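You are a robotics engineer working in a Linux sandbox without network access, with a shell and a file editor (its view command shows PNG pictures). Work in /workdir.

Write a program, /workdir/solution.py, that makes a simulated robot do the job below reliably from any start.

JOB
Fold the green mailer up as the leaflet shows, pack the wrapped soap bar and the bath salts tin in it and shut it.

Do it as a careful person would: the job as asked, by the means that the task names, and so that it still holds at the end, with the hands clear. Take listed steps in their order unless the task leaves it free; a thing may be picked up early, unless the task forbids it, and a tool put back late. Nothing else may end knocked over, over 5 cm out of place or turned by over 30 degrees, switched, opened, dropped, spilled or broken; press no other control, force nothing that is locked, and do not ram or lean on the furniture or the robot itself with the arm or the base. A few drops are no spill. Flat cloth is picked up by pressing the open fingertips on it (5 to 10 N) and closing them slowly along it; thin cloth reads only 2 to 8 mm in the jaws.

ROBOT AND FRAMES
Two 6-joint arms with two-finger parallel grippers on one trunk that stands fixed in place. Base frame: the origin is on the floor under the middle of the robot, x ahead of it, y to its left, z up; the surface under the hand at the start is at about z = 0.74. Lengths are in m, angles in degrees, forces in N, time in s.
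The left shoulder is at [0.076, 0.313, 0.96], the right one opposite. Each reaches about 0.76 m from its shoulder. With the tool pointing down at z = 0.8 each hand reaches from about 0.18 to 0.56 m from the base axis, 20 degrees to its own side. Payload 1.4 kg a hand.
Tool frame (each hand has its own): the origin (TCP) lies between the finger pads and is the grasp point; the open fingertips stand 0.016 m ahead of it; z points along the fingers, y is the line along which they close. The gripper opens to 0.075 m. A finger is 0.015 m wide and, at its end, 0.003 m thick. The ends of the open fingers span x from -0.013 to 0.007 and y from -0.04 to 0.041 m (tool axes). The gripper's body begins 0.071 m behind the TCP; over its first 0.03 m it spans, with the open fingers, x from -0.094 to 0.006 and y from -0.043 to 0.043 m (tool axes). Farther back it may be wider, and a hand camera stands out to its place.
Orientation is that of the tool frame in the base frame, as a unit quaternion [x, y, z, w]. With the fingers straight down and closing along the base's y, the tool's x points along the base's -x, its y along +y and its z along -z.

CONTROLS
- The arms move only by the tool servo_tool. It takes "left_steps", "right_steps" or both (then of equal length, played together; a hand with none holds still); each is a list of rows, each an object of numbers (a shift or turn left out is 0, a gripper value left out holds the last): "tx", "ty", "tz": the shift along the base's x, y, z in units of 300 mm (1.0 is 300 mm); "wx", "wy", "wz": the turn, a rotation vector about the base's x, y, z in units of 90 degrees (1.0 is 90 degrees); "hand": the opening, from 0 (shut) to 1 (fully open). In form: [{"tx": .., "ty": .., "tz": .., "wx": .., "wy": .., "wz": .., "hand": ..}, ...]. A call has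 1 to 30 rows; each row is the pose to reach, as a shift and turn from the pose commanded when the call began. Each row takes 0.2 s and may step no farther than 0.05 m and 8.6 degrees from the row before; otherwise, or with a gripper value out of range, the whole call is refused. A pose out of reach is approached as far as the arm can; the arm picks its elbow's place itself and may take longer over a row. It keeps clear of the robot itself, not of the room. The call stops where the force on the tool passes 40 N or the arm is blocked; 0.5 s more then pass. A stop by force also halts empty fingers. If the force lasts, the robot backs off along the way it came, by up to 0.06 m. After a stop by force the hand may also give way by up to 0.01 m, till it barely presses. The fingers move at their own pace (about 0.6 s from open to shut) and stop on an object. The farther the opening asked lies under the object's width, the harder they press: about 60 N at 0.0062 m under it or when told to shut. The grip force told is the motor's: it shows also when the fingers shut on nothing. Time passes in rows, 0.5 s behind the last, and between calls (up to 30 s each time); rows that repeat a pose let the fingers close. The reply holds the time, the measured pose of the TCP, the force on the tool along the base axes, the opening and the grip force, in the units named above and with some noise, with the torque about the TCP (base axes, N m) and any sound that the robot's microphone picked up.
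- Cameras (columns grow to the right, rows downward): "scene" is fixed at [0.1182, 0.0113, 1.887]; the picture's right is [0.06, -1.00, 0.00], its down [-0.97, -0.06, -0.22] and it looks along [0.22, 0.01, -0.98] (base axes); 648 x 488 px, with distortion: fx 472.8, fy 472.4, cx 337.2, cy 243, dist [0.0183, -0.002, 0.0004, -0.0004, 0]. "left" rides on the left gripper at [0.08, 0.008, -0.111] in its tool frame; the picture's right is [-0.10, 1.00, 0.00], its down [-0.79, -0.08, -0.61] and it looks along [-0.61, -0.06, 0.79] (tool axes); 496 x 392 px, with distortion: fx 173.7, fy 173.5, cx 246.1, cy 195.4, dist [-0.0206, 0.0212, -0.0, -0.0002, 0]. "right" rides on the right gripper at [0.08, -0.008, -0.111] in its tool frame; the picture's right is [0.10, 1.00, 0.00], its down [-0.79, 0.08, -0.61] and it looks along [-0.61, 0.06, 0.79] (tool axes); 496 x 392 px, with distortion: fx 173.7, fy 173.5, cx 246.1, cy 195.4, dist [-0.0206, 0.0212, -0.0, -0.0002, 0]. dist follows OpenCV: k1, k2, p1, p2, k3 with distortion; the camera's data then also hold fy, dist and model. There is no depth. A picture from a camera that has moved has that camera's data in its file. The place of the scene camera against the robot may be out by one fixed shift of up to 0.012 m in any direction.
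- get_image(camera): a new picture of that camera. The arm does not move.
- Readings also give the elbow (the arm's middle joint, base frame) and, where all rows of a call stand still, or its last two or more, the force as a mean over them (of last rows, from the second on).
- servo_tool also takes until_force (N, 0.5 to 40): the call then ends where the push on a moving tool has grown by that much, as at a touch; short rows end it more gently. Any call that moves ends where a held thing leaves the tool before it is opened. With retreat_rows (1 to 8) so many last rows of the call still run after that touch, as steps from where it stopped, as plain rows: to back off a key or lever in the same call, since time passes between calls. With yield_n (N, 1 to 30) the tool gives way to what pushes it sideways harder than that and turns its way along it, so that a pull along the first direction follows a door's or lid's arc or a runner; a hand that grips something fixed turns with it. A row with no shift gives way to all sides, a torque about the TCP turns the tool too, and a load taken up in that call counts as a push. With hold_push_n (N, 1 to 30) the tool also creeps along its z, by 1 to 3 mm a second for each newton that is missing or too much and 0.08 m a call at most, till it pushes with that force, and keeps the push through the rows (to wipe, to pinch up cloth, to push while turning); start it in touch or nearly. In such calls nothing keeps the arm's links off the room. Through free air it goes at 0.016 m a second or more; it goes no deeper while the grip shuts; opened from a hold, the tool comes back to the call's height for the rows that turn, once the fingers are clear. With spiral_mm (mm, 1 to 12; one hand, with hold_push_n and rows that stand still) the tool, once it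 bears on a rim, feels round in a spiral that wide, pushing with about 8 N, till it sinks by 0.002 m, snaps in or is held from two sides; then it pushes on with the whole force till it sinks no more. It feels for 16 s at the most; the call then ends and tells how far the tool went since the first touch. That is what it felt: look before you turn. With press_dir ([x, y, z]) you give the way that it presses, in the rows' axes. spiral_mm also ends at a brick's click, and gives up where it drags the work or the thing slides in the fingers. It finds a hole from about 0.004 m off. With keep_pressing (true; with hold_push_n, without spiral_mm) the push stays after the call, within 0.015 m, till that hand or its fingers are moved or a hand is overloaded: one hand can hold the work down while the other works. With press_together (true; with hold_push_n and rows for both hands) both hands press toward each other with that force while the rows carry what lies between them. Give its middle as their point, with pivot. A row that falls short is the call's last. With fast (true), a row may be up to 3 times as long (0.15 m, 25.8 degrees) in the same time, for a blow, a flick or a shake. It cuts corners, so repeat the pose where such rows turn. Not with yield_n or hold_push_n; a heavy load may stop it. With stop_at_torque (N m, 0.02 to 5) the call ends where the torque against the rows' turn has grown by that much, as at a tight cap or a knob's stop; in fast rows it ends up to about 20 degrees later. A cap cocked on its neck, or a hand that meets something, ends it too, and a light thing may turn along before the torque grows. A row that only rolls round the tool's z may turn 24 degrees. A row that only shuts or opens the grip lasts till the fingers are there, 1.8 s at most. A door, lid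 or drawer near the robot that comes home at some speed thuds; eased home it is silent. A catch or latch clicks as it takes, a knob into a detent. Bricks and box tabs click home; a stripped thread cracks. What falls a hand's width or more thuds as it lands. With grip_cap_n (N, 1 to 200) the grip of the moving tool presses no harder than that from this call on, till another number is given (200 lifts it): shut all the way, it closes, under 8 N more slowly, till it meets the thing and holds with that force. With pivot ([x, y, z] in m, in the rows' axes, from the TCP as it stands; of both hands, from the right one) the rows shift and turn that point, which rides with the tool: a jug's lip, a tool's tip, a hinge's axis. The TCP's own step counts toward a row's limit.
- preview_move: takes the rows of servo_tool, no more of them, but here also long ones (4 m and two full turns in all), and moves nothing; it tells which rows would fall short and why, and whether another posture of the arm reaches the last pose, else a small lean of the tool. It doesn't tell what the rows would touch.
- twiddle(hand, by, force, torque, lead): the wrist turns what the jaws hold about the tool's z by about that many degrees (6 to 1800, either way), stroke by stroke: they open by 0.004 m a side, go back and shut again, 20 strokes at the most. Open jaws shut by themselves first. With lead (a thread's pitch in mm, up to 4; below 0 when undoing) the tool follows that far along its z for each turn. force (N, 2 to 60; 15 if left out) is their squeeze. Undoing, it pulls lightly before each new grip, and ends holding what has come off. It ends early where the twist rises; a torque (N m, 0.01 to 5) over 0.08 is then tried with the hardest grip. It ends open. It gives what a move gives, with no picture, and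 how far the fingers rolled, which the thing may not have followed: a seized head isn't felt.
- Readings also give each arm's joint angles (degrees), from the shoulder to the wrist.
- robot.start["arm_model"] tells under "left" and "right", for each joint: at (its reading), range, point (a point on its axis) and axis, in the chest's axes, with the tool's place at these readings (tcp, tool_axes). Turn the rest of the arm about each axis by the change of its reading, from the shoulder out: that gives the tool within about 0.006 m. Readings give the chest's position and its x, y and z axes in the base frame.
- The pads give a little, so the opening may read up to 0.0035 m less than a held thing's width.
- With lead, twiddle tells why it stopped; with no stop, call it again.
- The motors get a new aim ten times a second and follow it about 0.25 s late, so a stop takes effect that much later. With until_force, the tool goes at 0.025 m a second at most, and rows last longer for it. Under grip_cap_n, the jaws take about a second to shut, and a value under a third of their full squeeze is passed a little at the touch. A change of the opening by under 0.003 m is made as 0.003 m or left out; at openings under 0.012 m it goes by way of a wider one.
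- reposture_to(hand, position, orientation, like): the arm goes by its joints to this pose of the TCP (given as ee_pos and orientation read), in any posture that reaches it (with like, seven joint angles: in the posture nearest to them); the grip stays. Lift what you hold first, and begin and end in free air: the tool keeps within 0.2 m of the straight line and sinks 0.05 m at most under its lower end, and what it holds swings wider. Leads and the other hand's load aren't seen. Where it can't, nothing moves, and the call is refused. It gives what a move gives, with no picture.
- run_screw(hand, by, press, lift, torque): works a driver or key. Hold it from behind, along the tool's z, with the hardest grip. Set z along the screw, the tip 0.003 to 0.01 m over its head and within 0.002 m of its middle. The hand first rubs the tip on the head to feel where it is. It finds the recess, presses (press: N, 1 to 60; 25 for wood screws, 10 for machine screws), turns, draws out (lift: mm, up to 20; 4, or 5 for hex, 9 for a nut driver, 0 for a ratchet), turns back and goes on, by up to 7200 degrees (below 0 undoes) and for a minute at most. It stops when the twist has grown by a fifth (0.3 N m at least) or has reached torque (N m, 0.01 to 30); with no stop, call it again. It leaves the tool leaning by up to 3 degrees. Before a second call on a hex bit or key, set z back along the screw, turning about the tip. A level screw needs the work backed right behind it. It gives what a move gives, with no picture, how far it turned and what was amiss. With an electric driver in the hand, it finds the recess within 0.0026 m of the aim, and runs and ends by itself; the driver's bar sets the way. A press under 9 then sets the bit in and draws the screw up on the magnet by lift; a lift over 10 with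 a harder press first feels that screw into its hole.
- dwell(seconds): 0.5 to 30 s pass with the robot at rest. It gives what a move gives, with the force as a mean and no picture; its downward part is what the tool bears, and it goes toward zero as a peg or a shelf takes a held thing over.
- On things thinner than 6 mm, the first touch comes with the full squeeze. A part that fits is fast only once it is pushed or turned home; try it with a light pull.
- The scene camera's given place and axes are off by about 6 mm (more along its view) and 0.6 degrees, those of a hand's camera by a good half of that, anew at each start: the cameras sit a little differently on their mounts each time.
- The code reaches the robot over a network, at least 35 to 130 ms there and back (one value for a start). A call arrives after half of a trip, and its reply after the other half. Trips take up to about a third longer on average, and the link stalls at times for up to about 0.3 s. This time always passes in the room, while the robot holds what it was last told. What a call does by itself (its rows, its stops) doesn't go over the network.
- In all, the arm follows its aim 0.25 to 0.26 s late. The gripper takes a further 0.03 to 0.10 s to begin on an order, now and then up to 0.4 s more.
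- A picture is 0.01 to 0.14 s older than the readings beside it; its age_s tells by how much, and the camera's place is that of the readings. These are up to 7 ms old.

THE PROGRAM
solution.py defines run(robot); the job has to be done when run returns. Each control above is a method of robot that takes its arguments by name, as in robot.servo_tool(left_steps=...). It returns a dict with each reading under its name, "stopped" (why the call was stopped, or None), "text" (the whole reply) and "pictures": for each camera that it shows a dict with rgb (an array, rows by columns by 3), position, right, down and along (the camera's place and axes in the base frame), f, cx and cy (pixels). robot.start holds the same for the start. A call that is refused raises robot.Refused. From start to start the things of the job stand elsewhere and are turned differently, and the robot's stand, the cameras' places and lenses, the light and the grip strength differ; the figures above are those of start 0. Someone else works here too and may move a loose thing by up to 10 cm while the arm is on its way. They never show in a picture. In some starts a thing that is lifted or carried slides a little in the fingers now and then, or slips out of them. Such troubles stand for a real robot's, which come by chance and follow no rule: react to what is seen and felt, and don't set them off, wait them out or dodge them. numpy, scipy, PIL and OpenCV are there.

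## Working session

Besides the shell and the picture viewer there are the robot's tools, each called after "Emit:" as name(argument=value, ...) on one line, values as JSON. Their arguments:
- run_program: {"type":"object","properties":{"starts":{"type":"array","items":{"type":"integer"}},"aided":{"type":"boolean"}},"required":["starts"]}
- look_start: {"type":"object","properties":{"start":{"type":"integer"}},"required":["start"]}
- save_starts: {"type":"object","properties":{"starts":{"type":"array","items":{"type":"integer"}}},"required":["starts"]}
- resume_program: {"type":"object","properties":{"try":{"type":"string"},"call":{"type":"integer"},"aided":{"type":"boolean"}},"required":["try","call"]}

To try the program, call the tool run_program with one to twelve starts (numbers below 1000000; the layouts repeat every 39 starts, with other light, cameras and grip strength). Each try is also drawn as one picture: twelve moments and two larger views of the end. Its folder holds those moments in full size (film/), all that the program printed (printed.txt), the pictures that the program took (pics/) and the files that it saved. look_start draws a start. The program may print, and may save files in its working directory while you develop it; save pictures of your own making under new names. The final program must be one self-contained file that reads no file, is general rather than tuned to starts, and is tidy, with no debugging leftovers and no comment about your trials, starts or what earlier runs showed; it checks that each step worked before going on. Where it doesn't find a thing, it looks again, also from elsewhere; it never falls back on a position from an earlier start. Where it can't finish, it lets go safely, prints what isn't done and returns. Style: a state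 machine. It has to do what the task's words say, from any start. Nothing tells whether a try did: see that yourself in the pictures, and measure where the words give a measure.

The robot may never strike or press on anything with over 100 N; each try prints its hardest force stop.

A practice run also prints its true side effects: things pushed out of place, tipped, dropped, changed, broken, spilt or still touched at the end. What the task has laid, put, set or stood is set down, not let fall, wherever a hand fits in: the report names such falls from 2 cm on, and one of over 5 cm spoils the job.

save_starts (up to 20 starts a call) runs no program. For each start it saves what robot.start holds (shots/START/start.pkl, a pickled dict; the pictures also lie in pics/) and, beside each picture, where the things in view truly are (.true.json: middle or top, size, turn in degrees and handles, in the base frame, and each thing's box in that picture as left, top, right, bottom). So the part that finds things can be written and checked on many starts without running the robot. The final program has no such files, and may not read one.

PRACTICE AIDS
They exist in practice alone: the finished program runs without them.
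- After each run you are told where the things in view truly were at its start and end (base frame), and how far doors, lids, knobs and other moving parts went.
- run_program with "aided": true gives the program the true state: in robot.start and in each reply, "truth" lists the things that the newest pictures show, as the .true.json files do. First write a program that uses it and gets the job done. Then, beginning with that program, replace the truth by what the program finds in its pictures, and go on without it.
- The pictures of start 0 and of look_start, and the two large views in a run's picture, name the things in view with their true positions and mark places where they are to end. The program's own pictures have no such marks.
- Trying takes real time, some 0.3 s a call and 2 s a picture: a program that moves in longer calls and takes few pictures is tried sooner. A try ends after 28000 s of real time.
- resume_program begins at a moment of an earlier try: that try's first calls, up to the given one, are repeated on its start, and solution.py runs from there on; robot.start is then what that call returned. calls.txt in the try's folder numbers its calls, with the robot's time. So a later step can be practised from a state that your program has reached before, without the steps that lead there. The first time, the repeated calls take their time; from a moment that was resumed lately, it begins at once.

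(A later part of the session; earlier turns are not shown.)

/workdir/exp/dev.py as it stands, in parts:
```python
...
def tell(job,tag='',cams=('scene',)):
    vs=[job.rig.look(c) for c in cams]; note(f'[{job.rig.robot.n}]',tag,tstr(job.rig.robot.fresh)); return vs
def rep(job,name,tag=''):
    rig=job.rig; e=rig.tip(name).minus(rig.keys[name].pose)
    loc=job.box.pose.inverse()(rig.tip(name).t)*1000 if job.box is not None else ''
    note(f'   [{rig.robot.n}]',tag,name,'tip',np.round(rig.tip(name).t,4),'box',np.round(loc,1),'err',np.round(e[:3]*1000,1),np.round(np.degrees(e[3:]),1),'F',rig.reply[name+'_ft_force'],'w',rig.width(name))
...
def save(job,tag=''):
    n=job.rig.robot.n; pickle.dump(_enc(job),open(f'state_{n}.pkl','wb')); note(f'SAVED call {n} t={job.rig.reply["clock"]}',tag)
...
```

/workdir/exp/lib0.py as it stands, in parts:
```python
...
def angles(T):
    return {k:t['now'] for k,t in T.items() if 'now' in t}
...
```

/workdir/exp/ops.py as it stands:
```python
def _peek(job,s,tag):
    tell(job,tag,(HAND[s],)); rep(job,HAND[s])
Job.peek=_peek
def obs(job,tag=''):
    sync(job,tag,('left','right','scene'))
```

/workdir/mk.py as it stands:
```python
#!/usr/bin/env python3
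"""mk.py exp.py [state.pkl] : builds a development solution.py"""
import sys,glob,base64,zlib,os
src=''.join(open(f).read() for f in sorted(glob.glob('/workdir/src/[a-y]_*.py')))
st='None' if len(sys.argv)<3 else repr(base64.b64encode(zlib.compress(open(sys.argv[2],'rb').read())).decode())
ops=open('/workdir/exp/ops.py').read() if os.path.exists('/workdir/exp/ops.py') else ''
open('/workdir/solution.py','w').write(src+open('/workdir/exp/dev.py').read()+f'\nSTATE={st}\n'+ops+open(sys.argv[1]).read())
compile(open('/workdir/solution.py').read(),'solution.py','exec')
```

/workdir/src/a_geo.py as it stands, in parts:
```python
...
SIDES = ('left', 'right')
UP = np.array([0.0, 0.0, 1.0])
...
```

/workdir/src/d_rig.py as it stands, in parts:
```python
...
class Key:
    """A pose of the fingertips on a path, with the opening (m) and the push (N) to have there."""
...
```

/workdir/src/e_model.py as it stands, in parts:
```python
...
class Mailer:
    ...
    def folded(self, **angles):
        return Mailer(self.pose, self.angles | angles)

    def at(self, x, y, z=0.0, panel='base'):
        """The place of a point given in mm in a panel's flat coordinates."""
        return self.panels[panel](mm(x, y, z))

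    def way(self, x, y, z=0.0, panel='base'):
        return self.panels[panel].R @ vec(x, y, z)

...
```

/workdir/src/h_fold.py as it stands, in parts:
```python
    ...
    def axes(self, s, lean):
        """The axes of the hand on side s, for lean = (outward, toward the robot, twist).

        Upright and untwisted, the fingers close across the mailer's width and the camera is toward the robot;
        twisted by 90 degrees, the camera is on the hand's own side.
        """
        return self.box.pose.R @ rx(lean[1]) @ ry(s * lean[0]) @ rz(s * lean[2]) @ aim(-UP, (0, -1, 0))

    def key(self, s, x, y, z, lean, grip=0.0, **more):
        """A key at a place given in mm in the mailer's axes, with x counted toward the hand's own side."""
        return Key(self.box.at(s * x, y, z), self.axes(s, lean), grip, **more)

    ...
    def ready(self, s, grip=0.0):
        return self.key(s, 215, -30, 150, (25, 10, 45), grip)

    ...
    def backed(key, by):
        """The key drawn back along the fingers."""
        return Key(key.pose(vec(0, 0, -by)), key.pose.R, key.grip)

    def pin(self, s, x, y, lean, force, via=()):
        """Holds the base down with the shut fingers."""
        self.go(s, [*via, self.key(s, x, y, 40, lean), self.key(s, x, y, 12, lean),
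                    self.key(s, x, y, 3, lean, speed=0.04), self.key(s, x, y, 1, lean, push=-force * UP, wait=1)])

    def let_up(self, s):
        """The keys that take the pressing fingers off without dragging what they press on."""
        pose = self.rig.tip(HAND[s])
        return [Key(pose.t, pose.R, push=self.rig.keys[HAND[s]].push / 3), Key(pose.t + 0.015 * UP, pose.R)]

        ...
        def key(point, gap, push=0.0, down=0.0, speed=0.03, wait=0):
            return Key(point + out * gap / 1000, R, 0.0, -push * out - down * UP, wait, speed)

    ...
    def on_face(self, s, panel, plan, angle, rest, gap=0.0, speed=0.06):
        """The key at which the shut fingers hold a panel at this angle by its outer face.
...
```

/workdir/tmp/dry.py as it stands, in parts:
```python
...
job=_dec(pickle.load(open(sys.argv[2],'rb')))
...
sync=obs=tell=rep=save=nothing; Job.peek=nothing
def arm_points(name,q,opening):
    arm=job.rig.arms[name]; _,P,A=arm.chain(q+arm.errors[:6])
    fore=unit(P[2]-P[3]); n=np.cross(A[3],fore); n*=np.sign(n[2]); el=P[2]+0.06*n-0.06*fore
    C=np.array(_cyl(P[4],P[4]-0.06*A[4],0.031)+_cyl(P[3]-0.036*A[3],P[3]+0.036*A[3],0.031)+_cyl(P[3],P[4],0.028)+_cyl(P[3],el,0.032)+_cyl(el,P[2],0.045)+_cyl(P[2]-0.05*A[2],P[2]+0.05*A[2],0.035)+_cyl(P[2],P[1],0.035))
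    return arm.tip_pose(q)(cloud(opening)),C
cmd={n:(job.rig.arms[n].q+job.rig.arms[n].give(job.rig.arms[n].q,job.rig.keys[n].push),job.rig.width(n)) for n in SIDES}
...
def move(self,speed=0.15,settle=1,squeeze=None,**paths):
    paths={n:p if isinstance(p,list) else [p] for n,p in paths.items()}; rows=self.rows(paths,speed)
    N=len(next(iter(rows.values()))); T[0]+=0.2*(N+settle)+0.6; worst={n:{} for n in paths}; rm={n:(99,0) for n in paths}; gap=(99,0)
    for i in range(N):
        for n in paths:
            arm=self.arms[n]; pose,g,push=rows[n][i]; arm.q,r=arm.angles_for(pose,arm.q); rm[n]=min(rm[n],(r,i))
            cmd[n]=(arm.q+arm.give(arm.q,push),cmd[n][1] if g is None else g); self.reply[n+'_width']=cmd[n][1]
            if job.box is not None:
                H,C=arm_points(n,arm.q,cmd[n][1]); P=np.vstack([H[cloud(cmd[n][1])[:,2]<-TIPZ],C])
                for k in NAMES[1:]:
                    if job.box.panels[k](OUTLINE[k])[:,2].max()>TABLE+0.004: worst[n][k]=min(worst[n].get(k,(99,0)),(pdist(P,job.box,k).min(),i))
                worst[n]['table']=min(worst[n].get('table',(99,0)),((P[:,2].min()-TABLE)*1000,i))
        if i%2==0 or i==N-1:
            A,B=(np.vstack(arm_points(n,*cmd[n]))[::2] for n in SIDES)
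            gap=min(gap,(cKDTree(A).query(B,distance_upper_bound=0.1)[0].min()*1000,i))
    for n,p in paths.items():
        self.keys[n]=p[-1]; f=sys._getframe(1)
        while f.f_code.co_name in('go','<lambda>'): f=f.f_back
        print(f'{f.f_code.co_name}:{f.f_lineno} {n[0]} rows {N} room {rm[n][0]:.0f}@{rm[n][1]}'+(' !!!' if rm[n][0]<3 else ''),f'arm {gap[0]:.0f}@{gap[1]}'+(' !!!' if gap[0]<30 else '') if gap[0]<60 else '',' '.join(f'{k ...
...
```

Emit:
resume_program(try="058_start8", call=145, aided=true)

```text
start 8: the program ran to its end; ended at 226 s after 19 calls; force stops 0; side effects: pillow box is still touched; picture: runs/059_start8/film.png
truly, at the start (base frame, m): green mailer middle [0.437, -0.01, 0.741], turned -93.0 degrees; wrapped soap bar middle [0.572, 0.149, 0.749], turned -123.0 degrees; green mailer inside top [0.441, -0.011, 0.742], turned -93.0 degrees; bath salts tin middle [0.582, -0.338, 0.749], turned 94.0 degrees; green mailer left inner wall middle [0.447, 0.178, 0.741], turned to 0.0 degrees (shut 90.0, open 0.0); green mailer left wall top middle [0.445, 0.145, 0.741], turned to 0.0 degrees (shut 90.0, open 0.0); green mailer right inner wall middle [0.428, -0.198, 0.741], turned to 0.0 degrees (shut 90.0, open 0.0); green mailer left front ear middle [0.358, 0.107, 0.741], turned to -0.0 degrees (shut 90.0, open 0.0); green mailer left outer wall middle [0.443, 0.111, 0.741], turned to -0.0 degrees (shut 90.0, open 0.0); green mailer right wall top middle [0.43, -0.165, 0.741], turned to 0.0 degrees (shut 90.0, open 0.0)
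truly, at the end (base frame, m): green mailer middle [0.372, 0.011, 0.741], turned -91.0 degrees; wrapped soap bar middle [0.558, 0.168, 0.749], turned -155.0 degrees; green mailer inside top [0.376, 0.011, 0.742], turned -91.0 degrees; bath salts tin middle [0.582, -0.338, 0.749], turned 94.0 degrees; green mailer left outer wall middle [0.373, 0.133, 0.741], turned to 0.6 degrees (shut 90.0, open 0.0); green mailer right inner wall middle [0.369, -0.177, 0.748], turned to 14.0 degrees (shut 90.0, open 0.0); green mailer back wall middle [0.433, 0.01, 0.772], turned to 80.7 degrees (shut 90.0, open 0.0); green mailer front wall middle [0.305, 0.012, 0.77], turned to 68.9 degrees (shut 90.0, open 0.0); green mailer left front ear middle [0.302, 0.124, 0.767], turned to -9.9 degrees (shut 90.0, open 0.0); green mailer left back ear middle [0.444, 0.121, 0.768], turned to -25.7 degrees (shut 90.0, open 0.0); green mailer right wall top middle [0.37, -0.145, 0.741], turned to -0.2 degrees (shut 90.0, open 0.0); green mailer left wall top middle [0.374, 0.166, 0.742], turned to 0.0 degrees (shut 90.0, open 0.0); green mailer right outer wall middle [0.37, -0.111, 0.741], turned to 0.0 degrees (shut 90.0, open 0.0); green mailer right front ear middle [0.327, -0.081, 0.777], turned to 81.1 degrees (shut 90.0, open 0.0); green mailer left inner wall middle [0.374, 0.199, 0.742], turned to -0.0 degrees (shut 90.0, open 0.0); green mailer left lid wing middle [0.471, 0.115, 0.848], turned to 1.2 degrees (shut 90.0, open 0.0)
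truly, parts that move: green mailer left inner wall turns from 90 (shut) to 0 (open) degrees: 0 at the start, 0 to 0 on the way, -0 at the end; green mailer left wall top turns from 90 (shut) to 0 (open) degrees: 0 at the start, 0 to 0 on the way, 0 at the end; green mailer right inner wall turns from 90 (shut) to 0 (open) degrees: 0 at the start, -0.1 to 14 on the way, 14 at the end; green mailer left front ear turns from 90 (shut) to 0 (open) degrees: -0 at the start, -9.9 to -0 on the way, -9.9 at the end; green mailer left outer wall turns from 90 (shut) to 0 (open) degrees: -0 at the start, -0 to 0.7 on the way, 0.6 at the end; green mailer right wall top turns from 90 (shut) to 0 (open) degrees: 0 at the start, -0.2 to 2 on the way, -0.2 at the end; green mailer back wall turns from 90 (shut) to 0 (open) degrees: 80.8 at the start, 80.7 to 82 on the way, 80.7 at the end; green mailer front wall turns from 90 (shut) to 0 (open) degrees: 84.1 at the start, 68.7 to 109 on the way, 68.9 at the end
```

```bash
cd /workdir && ./lg && ./last 3 0.8 '*right' 3
```

```text
== /workdir/runs/059_start8
[146]  M [0.372, 0.01, 0.741] yaw -91.0 tilt 0 front=84 back=81 topR=1 earFR=1 earBR=83 wingR=9 outerL=1 earFL=-10 earBL=-26
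[153] pressed earFR 157 M [0.372, 0.011, 0.741] yaw -91.0 tilt 0 front=69 back=81 topR=1 earFR=142 earBR=83 outerL=1 earFL=-10 earBL=-26 wingL=1
   [153]  right tip [ 0.3229 -0.0522  0.777 ] box [ 56.1 -43.7  36. ] err [-9.5  1.5 -2.4] [0.  1.5 0.7] F [-4.7, -1.9, 1.6] w 0.0
[157] earF M [0.372, 0.011, 0.741] yaw -91.0 tilt 0 front=69 back=81 topR=1 earFR=81 earBR=83 outerL=1 earFL=-10 earBL=-26
SAVED call 157 t=214.4 
[164] flap up M [0.372, 0.011, 0.741] yaw -91.0 tilt 0 front=69 back=81 innerR=14 earFR=81 outerL=1 earFL=-10 earBL=-26 wingL=1
SAVED call 164 t=225.7 
SAVED call 164 t=225.7 end
```

View /workdir/tmp/m.png

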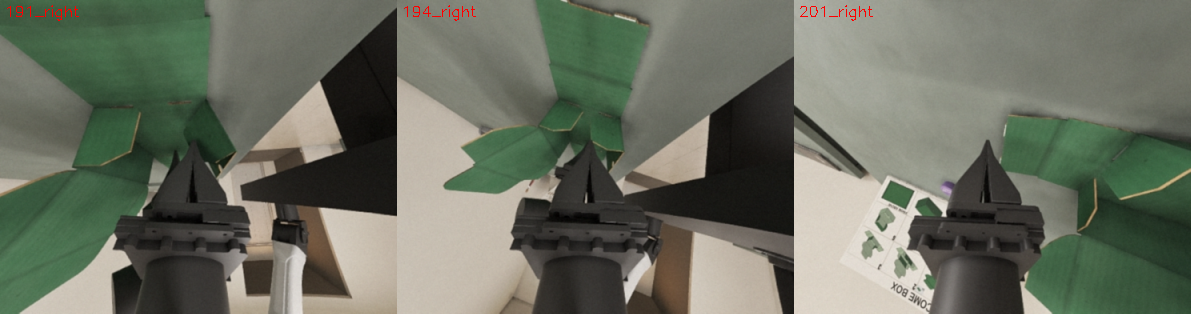

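```bash
cd /workdir && cat > exp/e45.py <<'E'
def main(job):
    rig=job.rig; s=1; sync(job); b=job.box; S='R' if s>0 else 'L'
    def bent(al,be):
        top=np.clip(be-90,0,90); return b.folded(**{'outer'+S:al,'top'+S:top,'inner'+S:be-top})
    def R(al,be,d,side,front,g=0.0,F=0.0,off=3.5,Y=-8,**k):
        m=bent(al,be); A=job.axes(s,(side,front,0)); out=A[:,1]*np.sign(A[:,1]@b.way(s,0,0))
        if 'DRY' in globals(): job.box=m
        return Key(m.at(s*(157.6+d),Y,-off,'inner'+S)+out*g/2000,A,g/1000,F*m.way(0,0,1,'inner'+S),**k)
    def go(keys,tag,**k):
        job.go(s,keys,**k); tell(job,tag,('right','left')); rep(job,'right')
    K=lambda x,y,z,l,**k: job.key(s,x,y,z,l,**k)
    go([K(245,-20,60,(30,10,0)),K(236,-8,14,(54,10,0)),K(230,-8,4,(54,10,0),speed=0.04),K(200,-8,3,(54,10,0),speed=0.05),K(170,-8,4,(54,10,0),speed=0.05)],'under'); save(job)
    go([R(15,52,11,52,10,F=1.5),R(35,50,11,45,10,F=1.5),R(55,45,11,38,10,F=1.5)],'55',speed=0.06)
    go([R(75,42,12,32,10,F=1.5),R(92,40,13,28,12,F=1.5)],'92',speed=0.06); save(job)
    go([R(92,42,42,22,14,g=56,F=1.0,off=2),R(90,65,42,20,15,g=56,F=1.5,off=2),R(90,90,42,20,15,g=56,F=2,off=1)],'be90',speed=0.06); save(job)
    go([R(90,112,42,12,15,g=51,F=2,off=1),R(90,135,42,5,15,g=41,F=2,off=1)],'be135',speed=0.04); save(job)
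    go([R(90,150,42,2,15,g=30,F=1,off=1),R(90,165,42,0,15,g=19,F=0,off=1)],'be165',speed=0.03); save(job)
    k=K(88.4,-8,20,(0,15,0),wait=6); go([k],'pinch',squeeze=25); save(job)
    go([K(88.4,-8,20,(0,15,0),grip=0.03,wait=3)],'open')
    job.go(s,[K(88.4,-25,85,(0,15,0),grip=0.03),job.ready(s)]); obs(job,'free'); save(job)
E
python3 tmp/dry.py exp/e45.py runs/059_start8/state_164.pkl; ./mk.py exp/e45.py runs/059_start8/state_164.pkl
```

```text
main:12 r rows 22 room 32@16  innerR-1@20
main:13 r rows 8 room 34@0  
main:14 r rows 5 room 48@0  
main:15 r rows 6 room 54@5 arm 45@5 
main:16 r rows 5 room 52@4 arm 45@2 earFR3@4 outerR7@3 topR7@3
main:17 r rows 4 room 52@3 arm 39@3 outerR-1@2 topR-1@2 earFR0@1 earBR1@3 innerR4@2
main:18 r rows 7 room 52@0 arm 42@4 earFR-1@1 topR1@0 innerR1@0 earBR2@1 outerR2@0
main:19 r rows 4 room 52@0 arm 42@0 earFR5@0 innerR6@3 earBR7@3
main:20 r rows 11 room 40@1 arm 46@0 earFR6@0
time 22
```

Emit:
resume_program(try="059_start8", call=164, aided=true)

```text
start 8: the program ran to its end; ended at 249 s after 26 calls; force stops 0; side effects: pillow box is still touched; pillow box right inner is still touched; picture: runs/060_start8/film.png
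truly, at the start (base frame, m): green mailer middle [0.437, -0.01, 0.741], turned -93.0 degrees; wrapped soap bar middle [0.572, 0.149, 0.749], turned -123.0 degrees; green mailer inside top [0.441, -0.011, 0.742], turned -93.0 degrees; bath salts tin middle [0.582, -0.338, 0.749], turned 94.0 degrees; green mailer left inner wall middle [0.447, 0.178, 0.741], turned to 0.0 degrees (shut 90.0, open 0.0); green mailer left wall top middle [0.445, 0.145, 0.741], turned to 0.0 degrees (shut 90.0, open 0.0); green mailer right inner wall middle [0.428, -0.198, 0.741], turned to 0.0 degrees (shut 90.0, open 0.0); green mailer left front ear middle [0.358, 0.107, 0.741], turned to -0.0 degrees (shut 90.0, open 0.0); green mailer left outer wall middle [0.443, 0.111, 0.741], turned to -0.0 degrees (shut 90.0, open 0.0); green mailer right wall top middle [0.43, -0.165, 0.741], turned to 0.0 degrees (shut 90.0, open 0.0)
truly, at the end (base frame, m): green mailer middle [0.373, 0.011, 0.741], turned -90.0 degrees; wrapped soap bar middle [0.558, 0.168, 0.749], turned -155.0 degrees; green mailer inside top [0.377, 0.011, 0.742], turned -90.0 degrees; bath salts tin middle [0.582, -0.338, 0.749], turned 94.0 degrees; green mailer right inner wall middle [0.373, -0.105, 0.817], turned to 66.4 degrees (shut 90.0, open 0.0); green mailer left outer wall middle [0.373, 0.133, 0.741], turned to 0.3 degrees (shut 90.0, open 0.0); green mailer right front ear middle [0.33, -0.082, 0.777], turned to 81.1 degrees (shut 90.0, open 0.0); green mailer back wall middle [0.434, 0.011, 0.772], turned to 80.7 degrees (shut 90.0, open 0.0); green mailer front wall middle [0.307, 0.011, 0.77], turned to 70.5 degrees (shut 90.0, open 0.0); green mailer right outer wall middle [0.373, -0.1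, 0.765], turned to 49.4 degrees (shut 90.0, open 0.0); green mailer left front ear middle [0.303, 0.123, 0.767], turned to -9.9 degrees (shut 90.0, open 0.0); green mailer left back ear middle [0.444, 0.122, 0.768], turned to -25.6 degrees (shut 90.0, open 0.0); green mailer left wall top middle [0.372, 0.166, 0.741], turned to 0.0 degrees (shut 90.0, open 0.0); green mailer right back ear middle [0.409, -0.08, 0.774], turned to 83.4 degrees (shut 90.0, open 0.0); green mailer right lid wing middle [0.469, -0.095, 0.85], turned to 9.0 degrees (shut 90.0, open 0.0); green mailer left inner wall middle [0.372, 0.199, 0.741], turned to -0.0 degrees (shut 90.0, open 0.0)
truly, parts that move: green mailer left inner wall turns from 90 (shut) to 0 (open) degrees: 0 at the start, 0 to 0 on the way, -0 at the end; green mailer left wall top turns from 90 (shut) to 0 (open) degrees: 0 at the start, 0 to 0 on the way, 0 at the end; green mailer right inner wall turns from 90 (shut) to 0 (open) degrees: 0 at the start, 0 to 114.7 on the way, 66.4 at the end; green mailer left front ear turns from 90 (shut) to 0 (open) degrees: -0 at the start, -9.9 to -0 on the way, -9.9 at the end; green mailer left outer wall turns from 90 (shut) to 0 (open) degrees: -0 at the start, -0 to 0.7 on the way, 0.3 at the end; green mailer right wall top turns from 90 (shut) to 0 (open) degrees: 0 at the start, -0.2 to 23.3 on the way, 9.7 at the end; green mailer front wall turns from 90 (shut) to 0 (open) degrees: 84.2 at the start, 68.7 to 84.2 on the way, 70.5 at the end; green mailer back wall turns from 90 (shut) to 0 (open) degrees: 80.8 at the start, 80.7 to 80.8 on the way, 80.7 at the end
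```

```bash
cd /workdir && ./lg && ./last 5 0.62 '*right' 10
```

```text
== /workdir/runs/060_start8
[165]  M [0.372, 0.011, 0.741] yaw -91.0 tilt 0 front=69 back=81 innerR=14 earFR=81 outerL=1 earFL=-10 earBL=-26 wingL=1
[168] under M [0.373, 0.011, 0.741] yaw -90.0 tilt 0 front=69 back=81 lid=-26 outerR=8 innerR=27 earFR=81 earBR=83 earFL=-10 earBL=-26 wingL=1
   [168]  right tip [ 0.354  -0.1675  0.7441] box [171.4  -9.    3.1] err [-1.1 -1.4 -0.9] [ 0.3  0.2 -0. ] F [1.7, -2.1, -2.7] w 0.0
SAVED call 168 t=231.2 
[171] 55 M [0.373, 0.011, 0.741] yaw -90.0 tilt 0 front=69 back=81 outerR=57 topR=4 innerR=20 earFR=81 earBR=83 wingR=9 earFL=-10 earBL=-26
   [171]  right tip [ 0.3558 -0.1243  0.807 ] box [128.2  -8.6  66. ] err [-0.5  2.5 -0.2] [ 1.1 -0.2  0.7] F [-0.5, -1.6, -3.5] w 0.0
[174] 92 M [0.373, 0.011, 0.741] yaw -90.0 tilt 0 front=69 back=81 outerR=92 topR=5 innerR=19 earFR=95 earBR=101 wingR=9 earFL=-10 earBL=-26
   [174]  right tip [ 0.3562 -0.0794  0.8177] box [83.3 -9.6 76.7] err [-1.6 -0.9 -2.1] [0.5 0.6 0.4] F [0.3, -1.9, -2.6] w 0.0
SAVED call 174 t=235.6 
[177] be90 M [0.373, 0.011, 0.741] yaw -90.0 tilt 0 front=69 back=81 outerR=92 topR=20 innerR=75 earFR=95 earBR=98 wingR=9 earFL=-10 earBL=-26
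   [177]  right tip [ 0.3572 -0.0748  0.7967] box [78.7 -8.7 55.7] err [-3.3 -3.5 -2.8] [-0.3  1.  -0. ] F [0.1, -1.6, 4.2] w 0.056
SAVED call 177 t=237.7 
[180] be135 M [0.373, 0.011, 0.741] yaw -90.0 tilt 0 front=69 back=81 outerR=90 topR=15 innerR=108 earFR=90 earBR=90 wingR=9 earFL=-10 earBL=-26
   [180]  right tip [ 0.3587 -0.0686  0.783 ] box [72.5 -7.4 42. ] err [0.3 4.9 7.4] [2.  0.2 0.3] F [-4.1, -2.5, 5.3] w 0.0412
SAVED call 180 t=239.7 
   TEXT 181 the right forearm leant on something, up to 5 N
[183] be165 M [0.373, 0.011, 0.741] yaw -90.0 tilt 0 front=70 back=81 outerR=91 topR=22 innerR=115 earFR=90 earBR=92 wingR=9 earFL=-10 earBL=-26
   [183]  right tip [ 0.3593 -0.0709  0.7812] box [74.7 -6.8 40.2] err [ 1.5  9.  17.3] [ 3.   0.4 -0.1] F [-4.9, -5.5, 9.8] w 0.027
SAVED call 183 t=241.9 
[186] pinch M [0.373, 0.011, 0.741] yaw -90.0 tilt 0 front=70 back=81 outerR=90 topR=23 innerR=114 earFR=90 earBR=91 wingR=9 earFL=-10 earBL=-26
   [186]  right tip [ 0.3591 -0.0719  0.7808] box [75.7 -6.9 39.8] err [ 1.5 12.7 19.8] [ 3.1  0.  -0.2] F [-2.2, 1.2, 16.5] w 0.0264
SAVED call 186 t=244.2 
[189] open M [0.373, 0.011, 0.741] yaw -90.0 tilt 0 front=70 back=81 outerR=90 topR=19 innerR=112 earFR=90 earBR=90 wingR=9 earFL=-10 earBL=-26
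   [189]  right tip [ 0.3616 -0.0695  0.7806] box [73.2 -4.5 39.6] err [ 4.  15.1 19.6] [ 3.6 -0.7  0.1] F [-1.4, 0.5, 15.0] w 0.0319
   TEXT 190 stopped in row 5 (right hand): the held thing left the tool; the commanded pose is now the measured one
Traceback (most recent call last):
  File "solution.py", line 864, in run
    try: main(job)
         ~~~~^^^^^
  File "solution.py", line 905, in main
    job.go(s,[K(88.4,-25,85,(0,15,0),grip=0.03),job.ready(s)]); obs(job,'free'); save(job)
    ~~~~~~^^^^^^^^^^^^^^^^^^^^^^^^^^^^^^^^^^^^^^^^^^^^^^^^^^^^
  File "solution.py", line 731, in go
    self.rig.move(**{HAND[s]: keys}, **more)
    ~~~~~~~~~~~~~^^^^^^^^^^^^^^^^^^^^^^^^^^^
  File "solution.py", line 361, in move
    self.send(orders, {'grip_cap_n': squeeze} if squeeze else {})
    ~~~~~~~~~^^^^^^^^^^^^^^^^^^^^^^^^^^^^^^^^^^^^^^^^^^^^^^^^^^^^
  File "solution.py", line 401, in send
    raise Trouble(f"a move was stopped: {self.reply['stopped'] or 'out of reach'}")
<run_path>.Trouble: a move was stopped: stopped in row 5 (right hand): the held thing left the tool; the commanded pose is now the measured one

SAVED call 190 t=248.7 end
```

View /workdir/tmp/m.png

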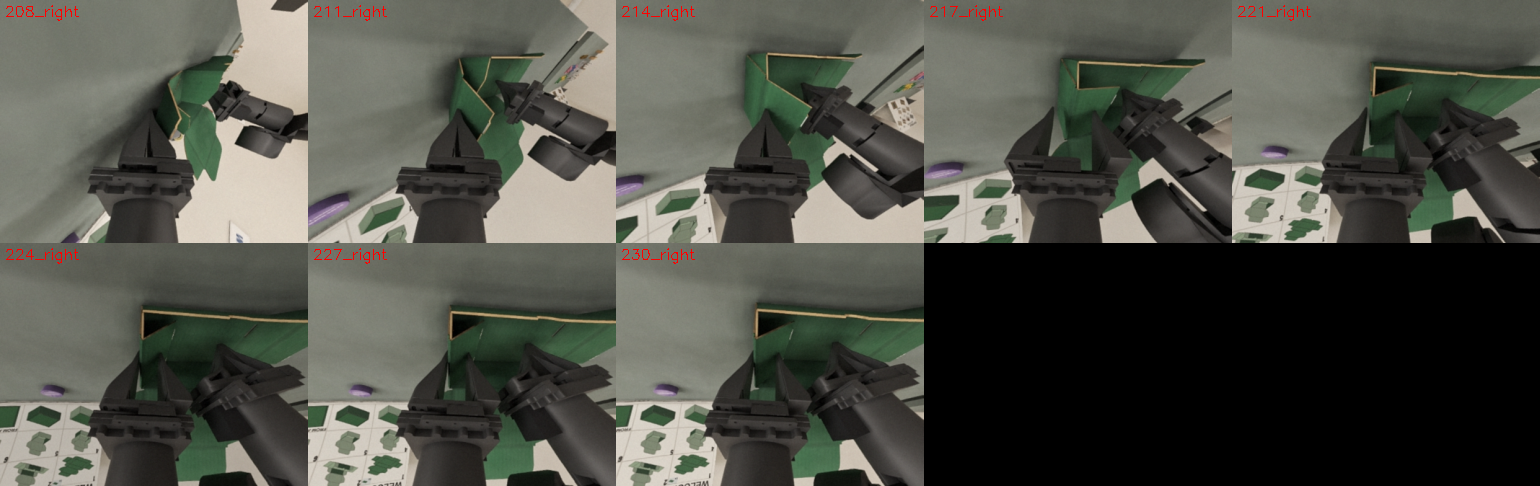

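```bash
cd /workdir && python3 - <<'E'
p='tmp/dry.py'; s=open(p).read()
s=s.replace("""            gap=min(gap,(cKDTree(A).query(B,distance_upper_bound=0.1)[0].min()*1000,i))
""","""            gap=min(gap,(cKDTree(A).query(B,distance_upper_bound=0.1)[0].min()*1000,i))
            A,B=(np.vstack(arm_points(n,self.arms[n].q,cmd[n][1]))[::2] for n in SIDES)
            gap=min(gap,(cKDTree(A).query(B,distance_upper_bound=0.1)[0].min()*1000+0.01,i))
""")
open(p,'w').write(s)
E
cat > exp/e46.py <<'E'
FRONT={10:(14,4,90,55,-106),40:(18,12,90,55,-106),90:(24,20,90,55,-106),130:(28,25,90,55,-106)}
def main(job):
    rig=job.rig; s=1; sync(job); S='R' if s>0 else 'L'
    job.go(s,[job.ready(s)])
    job.pin(-s,42,-10,(8,15,0),16,job.let_up(-s)+[job.key(-s,45,0,90,(15,2,90)),job.key(-s,42,-10,90,(8,15,0))]); obs(job,'pinned D'); save(job)
    r=job.box.angles['front']; k=job.on_face(s,'front',FRONT,r-5,r,gap=6)
    job.go(s,[job.backed(k,0.07),k]+[job.on_face(s,'front',FRONT,a,84) for a in (75,85,93)]); job.peek(s,'front pushed')
    job.go(s,[k,job.backed(k,0.07),job.ready(s)]); obs(job,'front'); save(job)
    b=job.box
    def bent(al,be):
        top=np.clip(be-110,0,90); return b.folded(**{'outer'+S:al,'top'+S:top,'inner'+S:be-top})
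    def R(al,be,d,side,front,g=0.0,F=0.0,off=3.5,Y=-8,**k):
        m=bent(al,be); A=job.axes(s,(side,front,0)); out=A[:,1]*np.sign(A[:,1]@b.way(s,0,0))
        if 'DRY' in globals(): job.box=m
        return Key(m.at(s*(157.6+d),Y,-off,'inner'+S)+out*g/2000,A,g/1000,F*m.way(0,0,1,'inner'+S),**k)
    def go(keys,tag,**k):
        job.go(s,keys,**k); tell(job,tag,('right',)); rep(job,'right')
    K=lambda x,y,z,l,**k: job.key(s,x,y,z,l,**k)
    job.go(s,[K(245,-20,60,(30,10,0)),K(236,-8,14,(54,10,0)),K(230,-8,4,(54,10,0),speed=0.04),K(200,-8,3,(54,10,0),speed=0.05),K(170,-8,4,(54,10,0),speed=0.05)])
    go([R(15,52,11,52,10,F=1.5),R(35,50,11,45,10,F=1.5),R(55,45,11,38,10,F=1.5),R(75,42,12,32,10,F=1.5),R(92,40,13,28,12,F=1.5)],'92',speed=0.06); save(job)
    go([R(92,42,42,22,14,g=56,F=1.0,off=2),R(90,65,42,20,15,g=56,F=1.5,off=2),R(90,90,42,20,15,g=56,F=2,off=1)],'be90',speed=0.06); save(job)
    go([R(90,112,42,12,15,g=51,F=2,off=1),R(90,135,42,5,15,g=41,F=3,off=1)],'be135',speed=0.04); save(job)
    go([R(90,150,42,2,15,g=30,F=3,off=1),R(90,165,42,0,15,g=19,F=2,off=1)],'be165',speed=0.03); save(job)
    k=K(88.4,-8,20,(0,15,0),wait=6); go([k],'pinch',squeeze=25); save(job)
    go([K(88.4,-8,20,(0,15,0),grip=0.04,wait=3)],'open')
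    job.go(s,[K(88.4,-25,85,(0,15,0),grip=0.04),job.ready(s)]); obs(job,'free'); save(job)
E
python3 tmp/dry.py exp/e46.py runs/059_start8/state_164.pkl; ./mk.py exp/e46.py runs/059_start8/state_164.pkl
```

```text
main:4 r rows 10 room 33@0  
pin:743 l rows 25 room 46@4  
main:7 r rows 17 room 28@9 arm 39@16 front6@15
main:8 r rows 13 room 31@3 arm 40@2 front6@0
main:19 r rows 21 room 32@15  innerR-1@19
main:20 r rows 13 room 34@0  
main:21 r rows 6 room 54@5 arm 54@5 
main:22 r rows 5 room 52@4 arm 48@4 earFR4@4
main:23 r rows 4 room 52@3 arm 38@3 earFR-1@1 outerR-0@2 topR0@2 earBR1@3 innerR4@2
main:24 r rows 7 room 52@0 arm 39@0 earFR-1@1 topR-1@0 innerR-0@1 earBR2@1 outerR2@0
main:25 r rows 4 room 52@0 arm 39@3 
main:26 r rows 11 room 40@1 arm 41@0 
time 37
```

Emit:
resume_program(try="059_start8", call=164, aided=true)

```text
start 8: the program ran to its end; ended at 264 s after 29 calls; force stops 0; side effects: pillow box is still touched; picture: runs/061_start8/film.png
truly, at the start (base frame, m): green mailer middle [0.437, -0.01, 0.741], turned -93.0 degrees; wrapped soap bar middle [0.572, 0.149, 0.749], turned -123.0 degrees; green mailer inside top [0.441, -0.011, 0.742], turned -93.0 degrees; bath salts tin middle [0.582, -0.338, 0.749], turned 94.0 degrees; green mailer left inner wall middle [0.447, 0.178, 0.741], turned to 0.0 degrees (shut 90.0, open 0.0); green mailer left wall top middle [0.445, 0.145, 0.741], turned to 0.0 degrees (shut 90.0, open 0.0); green mailer right inner wall middle [0.428, -0.198, 0.741], turned to 0.0 degrees (shut 90.0, open 0.0); green mailer left front ear middle [0.358, 0.107, 0.741], turned to -0.0 degrees (shut 90.0, open 0.0); green mailer left outer wall middle [0.443, 0.111, 0.741], turned to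 -0.0 degrees (shut 90.0, open 0.0); green mailer right wall top middle [0.43, -0.165, 0.741], turned to 0.0 degrees (shut 90.0, open 0.0)
truly, at the end (base frame, m): green mailer middle [0.372, 0.012, 0.741], turned -90.0 degrees; wrapped soap bar middle [0.558, 0.168, 0.749], turned -155.0 degrees; green mailer inside top [0.376, 0.012, 0.742], turned -90.0 degrees; bath salts tin middle [0.582, -0.338, 0.749], turned 94.0 degrees; green mailer front wall middle [0.311, 0.012, 0.771], turned to 81.4 degrees (shut 90.0, open 0.0); green mailer left outer wall middle [0.372, 0.134, 0.741], turned to 0.4 degrees (shut 90.0, open 0.0); green mailer left front ear middle [0.307, 0.125, 0.769], turned to -9.9 degrees (shut 90.0, open 0.0); green mailer back wall middle [0.433, 0.011, 0.772], turned to 80.7 degrees (shut 90.0, open 0.0); green mailer left back ear middle [0.443, 0.122, 0.768], turned to -25.7 degrees (shut 90.0, open 0.0); green mailer left wall top middle [0.372, 0.167, 0.741], turned to 0.0 degrees (shut 90.0, open 0.0); green mailer right front ear middle [0.335, -0.081, 0.774], turned to 81.1 degrees (shut 90.0, open 0.0); green mailer left inner wall middle [0.372, 0.2, 0.742], turned to -0.0 degrees (shut 90.0, open 0.0); green mailer right back ear middle [0.408, -0.08, 0.774], turned to 83.4 degrees (shut 90.0, open 0.0); green mailer right wall top middle [0.371, -0.12, 0.791], turned to 25.6 degrees (shut 90.0, open 0.0); green mailer lid middle [0.469, 0.011, 0.847], turned to -25.7 degrees (shut 90.0, open 0.0); green mailer right inner wall middle [0.371, -0.094, 0.809], turned to 73.2 degrees (shut 90.0, open 0.0)
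truly, parts that move: green mailer left inner wall turns from 90 (shut) to 0 (open) degrees: 0 at the start, 0 to 0 on the way, -0 at the end; green mailer left wall top turns from 90 (shut) to 0 (open) degrees: 0 at the start, 0 to 0 on the way, 0 at the end; green mailer right inner wall turns from 90 (shut) to 0 (open) degrees: 0 at the start, 0 to 131.9 on the way, 73.2 at the end; green mailer left front ear turns from 90 (shut) to 0 (open) degrees: -0 at the start, -9.9 to -0 on the way, -9.9 at the end; green mailer left outer wall turns from 90 (shut) to 0 (open) degrees: -0 at the start, -0 to 0.6 on the way, 0.4 at the end; green mailer right wall top turns from 90 (shut) to 0 (open) degrees: 0 at the start, -0.2 to 53.2 on the way, 25.6 at the end; green mailer back wall turns from 90 (shut) to 0 (open) degrees: 80.7 at the start, 80.7 to 81.4 on the way, 80.7 at the end; green mailer front wall turns from 90 (shut) to 0 (open) degrees: 68.9 at the start, 68.9 to 91.9 on the way, 81.4 at the end
```

```bash
cd /workdir && ./lg && ./last 4 0.75 '*right' 8
```

```text
== /workdir/runs/061_start8
[165]  M [0.372, 0.011, 0.741] yaw -91.0 tilt 0 front=69 back=81 innerR=14 earFR=81 outerL=1 earFL=-10 earBL=-26 wingL=1
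[170] pinned D M [0.371, 0.011, 0.741] yaw -91.0 tilt 0 front=69 back=81 lid=-26 innerR=14 earFR=81 earBR=83 outerL=1 earFL=-10 earBL=-26 wingL=1
SAVED call 170 t=234.8 
[172] front pushed M [0.371, 0.011, 0.741] yaw -91.0 tilt 0 front=92 back=81 innerR=14 earFR=81 earBR=83 outerL=1 earFL=-10 earBL=-26
   [172]  right tip [ 0.3056 -0.0498  0.7889] box [ 55.5 -59.9  47.9] err [-3.1 -0.4 -2.3] [-0.2  0.7  0. ] F [-0.9, 1.6, 1.7] w 0.0
[176] front M [0.371, 0.011, 0.741] yaw -91.0 tilt 0 front=84 back=81 lid=-26 innerR=14 earFR=81 earBR=83 outerL=1 earFL=-10 earBL=-26 wingL=1
SAVED call 176 t=242.6 
[179] 92 M [0.372, 0.012, 0.741] yaw -90.0 tilt 0 front=81 back=81 outerR=91 topR=7 innerR=21 earFR=95 earBR=95 wingR=9 earFL=-10 earBL=-26
   [179]  right tip [ 0.3544 -0.0795  0.8177] box [ 83.4 -10.1  76.7] err [-2.1 -1.  -2.1] [0.3 0.7 0.4] F [1.1, -2.5, -2.3] w 0.0
SAVED call 179 t=251.2 
[181] be90 M [0.372, 0.012, 0.741] yaw -90.0 tilt 0 front=81 back=81 outerR=90 topR=20 innerR=75 earFR=90 earBR=90 wingR=9 earFL=-10 earBL=-26
   [181]  right tip [ 0.3561 -0.0744  0.7975] box [78.3 -8.6 56.5] err [-3.2 -3.1 -2. ] [-0.4  0.7  0.1] F [1.6, -0.2, 3.6] w 0.056
SAVED call 181 t=253.2 
[183] be135 M [0.372, 0.012, 0.741] yaw -90.0 tilt 0 front=81 back=81 outerR=90 topR=19 innerR=132 earFR=90 earBR=90 wingR=9 earFL=-10 earBL=-26
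   [183]  right tip [ 0.3542 -0.0828  0.7728] box [ 86.8 -10.1  31.8] err [-2.9 -7.9 -3.9] [-1.1  0.8 -0.2] F [-2.4, -1.8, 2.4] w 0.0412
SAVED call 183 t=255.1 
[185] be165 M [0.372, 0.012, 0.741] yaw -90.0 tilt 0 front=81 back=81 outerR=90 topR=35 innerR=129 earFR=90 earBR=90 wingR=9 earFL=-10 earBL=-26
   [185]  right tip [ 0.3559 -0.0793  0.7672] box [83.2 -8.6 26.2] err [-0.5  1.3  1.8] [ 1.   0.6 -0. ] F [-4.0, -1.3, 2.6] w 0.0188
SAVED call 185 t=256.7 
[187] pinch M [0.372, 0.012, 0.741] yaw -90.0 tilt 0 front=81 back=81 outerR=90 topR=53 innerR=126 earFR=90 earBR=90 wingR=9 earFL=-10 earBL=-26
   [187]  right tip [ 0.3556 -0.0817  0.7646] box [85.6 -8.8 23.6] err [-0.7  2.8  3.6] [0.2 0.1 0.3] F [0.7, 3.2, 6.9] w 0.0055
SAVED call 187 t=258.9 
[189] open M [0.372, 0.012, 0.741] yaw -90.0 tilt 0 front=82 back=81 outerR=90 topR=40 innerR=118 earFR=90 earBR=90 wingR=9 earFL=-10 earBL=-26
   [189]  right tip [ 0.3569 -0.0811  0.7613] box [85.  -7.5 20.3] err [0.6 3.4 0.3] [ 0.6 -0.4  0.5] F [-1.4, 1.5, 1.9] w 0.0394
[193] free M [0.372, 0.012, 0.741] yaw -90.0 tilt 0 front=81 back=81 lid=-26 topR=26 innerR=73 earFR=81 earBR=83 earFL=-10 earBL=-26
SAVED call 193 t=263.6 
SAVED call 193 t=263.6 end
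```

View /workdir/tmp/m.png

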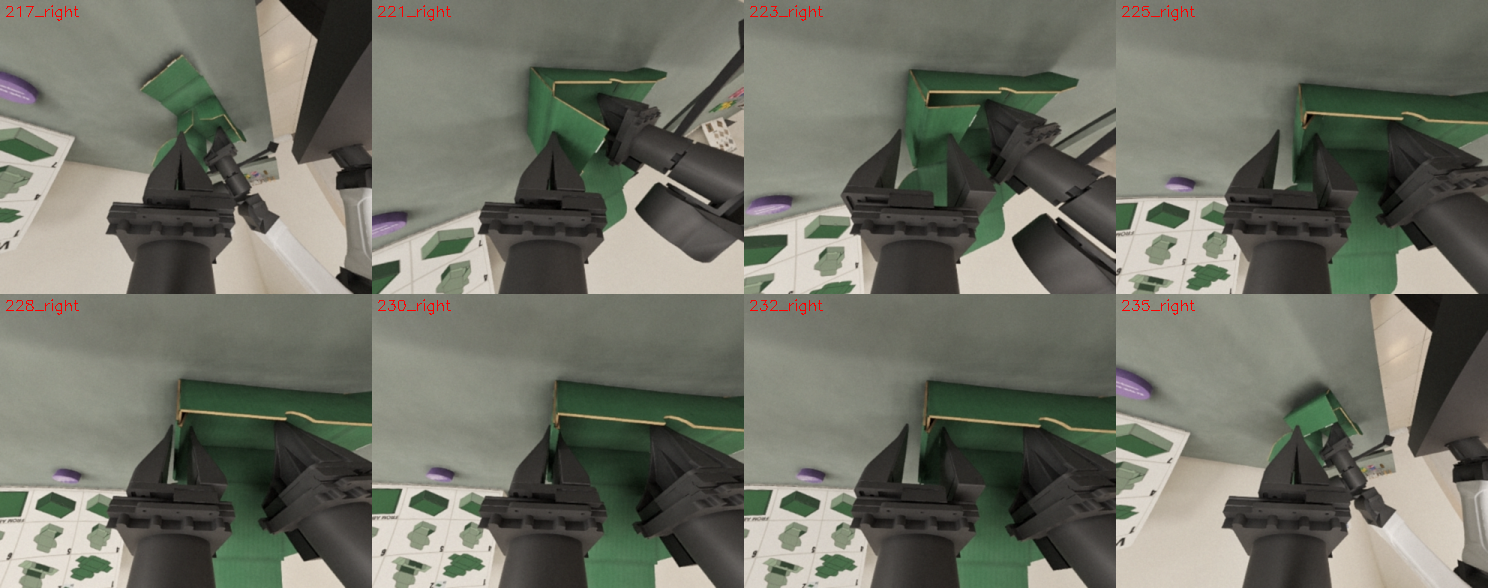

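```bash
cd /workdir && cat > exp/e47.py <<'E'
def main(job):
    rig=job.rig; s=1
    def go(keys,tag,**k):
        job.go(s,keys,**k); tell(job,tag,('right',)); rep(job,'right')
    K=lambda x,y,z,l,**k: job.key(s,x,y,z,l,**k)
    go([K(88.4,-8,20,(0,15,0),push=-20*UP,wait=4)],'down 20, grip 25',squeeze=25)
    go([K(88.4,-8,18,(0,15,0),push=-20*UP,wait=6)],'down 20, grip 10',squeeze=10)
    go([K(88.4,-8,12,(0,15,0),push=-25*UP,wait=6)],'down 25, grip 10',squeeze=10)
    go([K(88.4,-8,8,(0,15,0),push=-5*UP,wait=6)],'down 5, grip 60',squeeze=60); save(job)
    go([K(88.4,-8,8,(0,15,0),grip=0.04,wait=3)],'open')
    job.go(s,[K(88.4,-25,85,(0,15,0),grip=0.04),job.ready(s)]); obs(job,'free'); save(job)
E
./mk.py exp/e47.py runs/061_start8/state_187.pkl
```

```text
(no output)
```

Emit:
resume_program(try="061_start8", call=187, aided=true)

```text
start 8: the program ran to its end; ended at 273 s after 14 calls; force stops 0; side effects: pillow box is still touched; picture: runs/062_start8/film.png
truly, at the start (base frame, m): green mailer middle [0.437, -0.01, 0.741], turned -93.0 degrees; wrapped soap bar middle [0.572, 0.149, 0.749], turned -123.0 degrees; green mailer inside top [0.441, -0.011, 0.742], turned -93.0 degrees; bath salts tin middle [0.582, -0.338, 0.749], turned 94.0 degrees; green mailer left inner wall middle [0.447, 0.178, 0.741], turned to 0.0 degrees (shut 90.0, open 0.0); green mailer left wall top middle [0.445, 0.145, 0.741], turned to 0.0 degrees (shut 90.0, open 0.0); green mailer right inner wall middle [0.428, -0.198, 0.741], turned to 0.0 degrees (shut 90.0, open 0.0); green mailer left front ear middle [0.358, 0.107, 0.741], turned to -0.0 degrees (shut 90.0, open 0.0); green mailer left outer wall middle [0.443, 0.111, 0.741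], turned to -0.0 degrees (shut 90.0, open 0.0); green mailer right wall top middle [0.43, -0.165, 0.741], turned to 0.0 degrees (shut 90.0, open 0.0)
truly, at the end (base frame, m): green mailer middle [0.372, 0.012, 0.741], turned -90.0 degrees; wrapped soap bar middle [0.558, 0.168, 0.749], turned -155.0 degrees; green mailer inside top [0.376, 0.012, 0.742], turned -90.0 degrees; bath salts tin middle [0.582, -0.338, 0.749], turned 94.0 degrees; green mailer front wall middle [0.311, 0.012, 0.771], turned to 81.9 degrees (shut 90.0, open 0.0); green mailer left outer wall middle [0.372, 0.134, 0.741], turned to 0.4 degrees (shut 90.0, open 0.0); green mailer left front ear middle [0.308, 0.124, 0.769], turned to -9.9 degrees (shut 90.0, open 0.0); green mailer back wall middle [0.433, 0.011, 0.772], turned to 80.7 degrees (shut 90.0, open 0.0); green mailer left back ear middle [0.443, 0.122, 0.768], turned to -25.7 degrees (shut 90.0, open 0.0); green mailer left wall top middle [0.372, 0.167, 0.741], turned to 0.0 degrees (shut 90.0, open 0.0); green mailer right front ear middle [0.336, -0.081, 0.774], turned to 81.1 degrees (shut 90.0, open 0.0); green mailer left inner wall middle [0.372, 0.2, 0.742], turned to -0.0 degrees (shut 90.0, open 0.0); green mailer right back ear middle [0.408, -0.08, 0.774], turned to 83.4 degrees (shut 90.0, open 0.0); green mailer right wall top middle [0.371, -0.119, 0.791], turned to 30.6 degrees (shut 90.0, open 0.0); green mailer lid middle [0.469, 0.011, 0.847], turned to -25.7 degrees (shut 90.0, open 0.0); green mailer left lid wing middle [0.47, 0.117, 0.848], turned to 1.2 degrees (shut 90.0, open 0.0)
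truly, parts that move: green mailer left inner wall turns from 90 (shut) to 0 (open) degrees: 0 at the start, 0 to 0 on the way, -0 at the end; green mailer left wall top turns from 90 (shut) to 0 (open) degrees: 0 at the start, 0 to 0 on the way, 0 at the end; green mailer right inner wall turns from 90 (shut) to 0 (open) degrees: 0 at the start, 0 to 131.9 on the way, 73.4 at the end; green mailer left front ear turns from 90 (shut) to 0 (open) degrees: -0 at the start, -9.9 to -0 on the way, -9.9 at the end; green mailer left outer wall turns from 90 (shut) to 0 (open) degrees: -0 at the start, -0 to 0.6 on the way, 0.4 at the end; green mailer right wall top turns from 90 (shut) to 0 (open) degrees: 0 at the start, -0.2 to 56.8 on the way, 30.6 at the end; green mailer back wall turns from 90 (shut) to 0 (open) degrees: 80.7 at the start, 80.7 to 82 on the way, 80.7 at the end; green mailer front wall turns from 90 (shut) to 0 (open) degrees: 68.9 at the start, 68.9 to 91.9 on the way, 81.9 at the end
```

```bash
cd /workdir && ./lg
```

```text
== /workdir/runs/062_start8
[189] down 20, grip 25 M [0.372, 0.012, 0.741] yaw -90.0 tilt 0 front=82 back=82 outerR=90 topR=54 innerR=125 earFR=90 earBR=90 wingR=9 earFL=-10 earBL=-26
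   [189]  right tip [ 0.3513 -0.0835  0.7607] box [ 87.5 -13.   19.7] err [-5.   1.  -0.3] [-0.   0.7  0.6] F [-0.8, 1.7, 23.4] w 0.0055
[191] down 20, grip 10 M [0.372, 0.012, 0.741] yaw -90.0 tilt 0 front=82 back=82 outerR=90 topR=56 innerR=124 earFR=90 earBR=90 wingR=9 earFL=-10 earBL=-26
   [191]  right tip [ 0.3528 -0.0825  0.7507] box [ 86.5 -11.6   9.7] err [-3.5  2.  -8.3] [-0.1  1.   0.4] F [-0.5, 2.5, 16.1] w 0.0061
[193] down 25, grip 10 M [0.372, 0.012, 0.741] yaw -90.0 tilt 0 front=82 back=82 outerR=90 topR=56 innerR=123 earFR=90 earBR=90 wingR=9 earFL=-10 earBL=-26
   [193]  right tip [ 0.3511 -0.0831  0.745 ] box [ 87.2 -13.3   4. ] err [-5.2  1.4 -8. ] [0.4 0.4 0.3] F [1.2, 4.6, 14.5] w 0.0061
[195] down 5, grip 60 M [0.372, 0.012, 0.741] yaw -90.0 tilt 0 front=82 back=82 outerR=90 topR=57 innerR=123 earFR=90 earBR=90 wingR=9 earFL=-10 earBL=-26
   [195]  right tip [ 0.3548 -0.082   0.7482] box [85.9 -9.6  7.2] err [-1.5  2.5 -0.8] [ 0.7 -0.3  0.2] F [-2.0, 0.1, -2.0] w 0.0052
SAVED call 195 t=267.9 
[197] open M [0.372, 0.012, 0.741] yaw -90.0 tilt 0 front=82 back=82 outerR=90 topR=46 innerR=117 earFR=90 earBR=90 wingR=9 earFL=-10 earBL=-26
   [197]  right tip [ 0.3557 -0.0818  0.7496] box [85.8 -8.8  8.6] err [-0.7  2.7  0.6] [0.3 0.1 0.4] F [-2.2, -0.7, 1.3] w 0.0403
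[201] free M [0.372, 0.012, 0.741] yaw -90.0 tilt 0 front=82 back=81 lid=-26 topR=31 innerR=73 earFR=81 earBR=83 earFL=-10 earBL=-26 wingL=1
SAVED call 201 t=272.6 
SAVED call 201 t=272.6 end
```

```bash
cd /workdir && cat > exp/e48.py <<'E'
def main(job):
    rig=job.rig; s=1
    def go(keys,tag,**k):
        job.go(s,keys,**k); tell(job,tag,('right',)); rep(job,'right')
    K=lambda x,y,z,l,g=0.009,**k: job.key(s,x,y,z,l,g,**k)
    if 'DRY' in globals(): job.box=job.box.folded(outerR=90,topR=60,innerR=120,earFR=90,earBR=90)
    go([K(88.4,-8,20,(0,15,0),wait=4),K(88.4,10,30,(0,35,0)),K(88.4,30,30,(0,54,0))],'leaned',speed=0.06); save(job)
    go([K(88.4,30,20,(0,54,0))],'20',speed=0.03)
    go([K(88.4,30,10,(0,54,0))],'10',speed=0.03)
    go([K(88.4,30,8,(0,54,0),push=-8*UP,wait=2)],'8N',speed=0.03); save(job)
    go([K(88.4,30,8,(0,54,0),push=-16*UP,wait=2)],'16N',speed=0.03); save(job)
    go([K(88.4,30,8,(0,54,0),0.0,push=-16*UP,wait=5)],'16N shut',speed=0.03,squeeze=25); save(job)
    go([K(88.4,30,20,(0,54,0),0.035,wait=3)],'open')
    job.go(s,[K(88.4,10,90,(0,40,0),0.035),job.ready(s)]); obs(job,'free'); save(job)
E
python3 tmp/dry.py exp/e48.py runs/061_start8/state_187.pkl; ./mk.py exp/e48.py runs/061_start8/state_187.pkl
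```

```text
main:7 r rows 13 room 35@12 arm 34@6 topR0@6 outerR0@12 earBR2@12 earFR3@8 innerR3@5
main:8 r rows 2 room 35@1 arm 44@1 topR-1@1 outerR-1@1 earFR1@1 innerR1@1 earBR2@1
main:9 r rows 2 room 35@0 arm 43@1 topR-1@1 outerR-1@1 innerR1@1 earFR1@1 earBR2@1 table5@1
main:10 r rows 3 room 35@0 arm 43@2 outerR-1@0 topR0@0 innerR1@0 earFR1@1 earBR2@1 table3@0 front8@0
main:11 r rows 3 room 35@1 arm 43@0 outerR-1@1 topR0@0 innerR1@1 earFR1@0 earBR2@0 table3@2 front8@2
main:12 r rows 6 room 35@1 arm 43@2 topR-1@2 outerR-1@1 innerR-0@3 earFR-0@1 earBR0@2 table3@1 front8@1
main:13 r rows 4 room 35@0 arm 44@2 topR-1@0 outerR-1@0 earFR1@2 innerR1@0
main:14 r rows 11 room 31@4 arm 41@0 
time 15
```

```bash
cd /workdir && sed -i 's/(0,54,0)/(0,52,0)/g; s/88.4,30,10,/88.4,30,15,/; s/88.4,30,8,/88.4,30,13,/g; s/88.4,30,20,(0,52,0))/88.4,30,22,(0,52,0))/' exp/e48.py && ./mk.py exp/e48.py runs/061_start8/state_187.pkl
```

```text
(no output)
```

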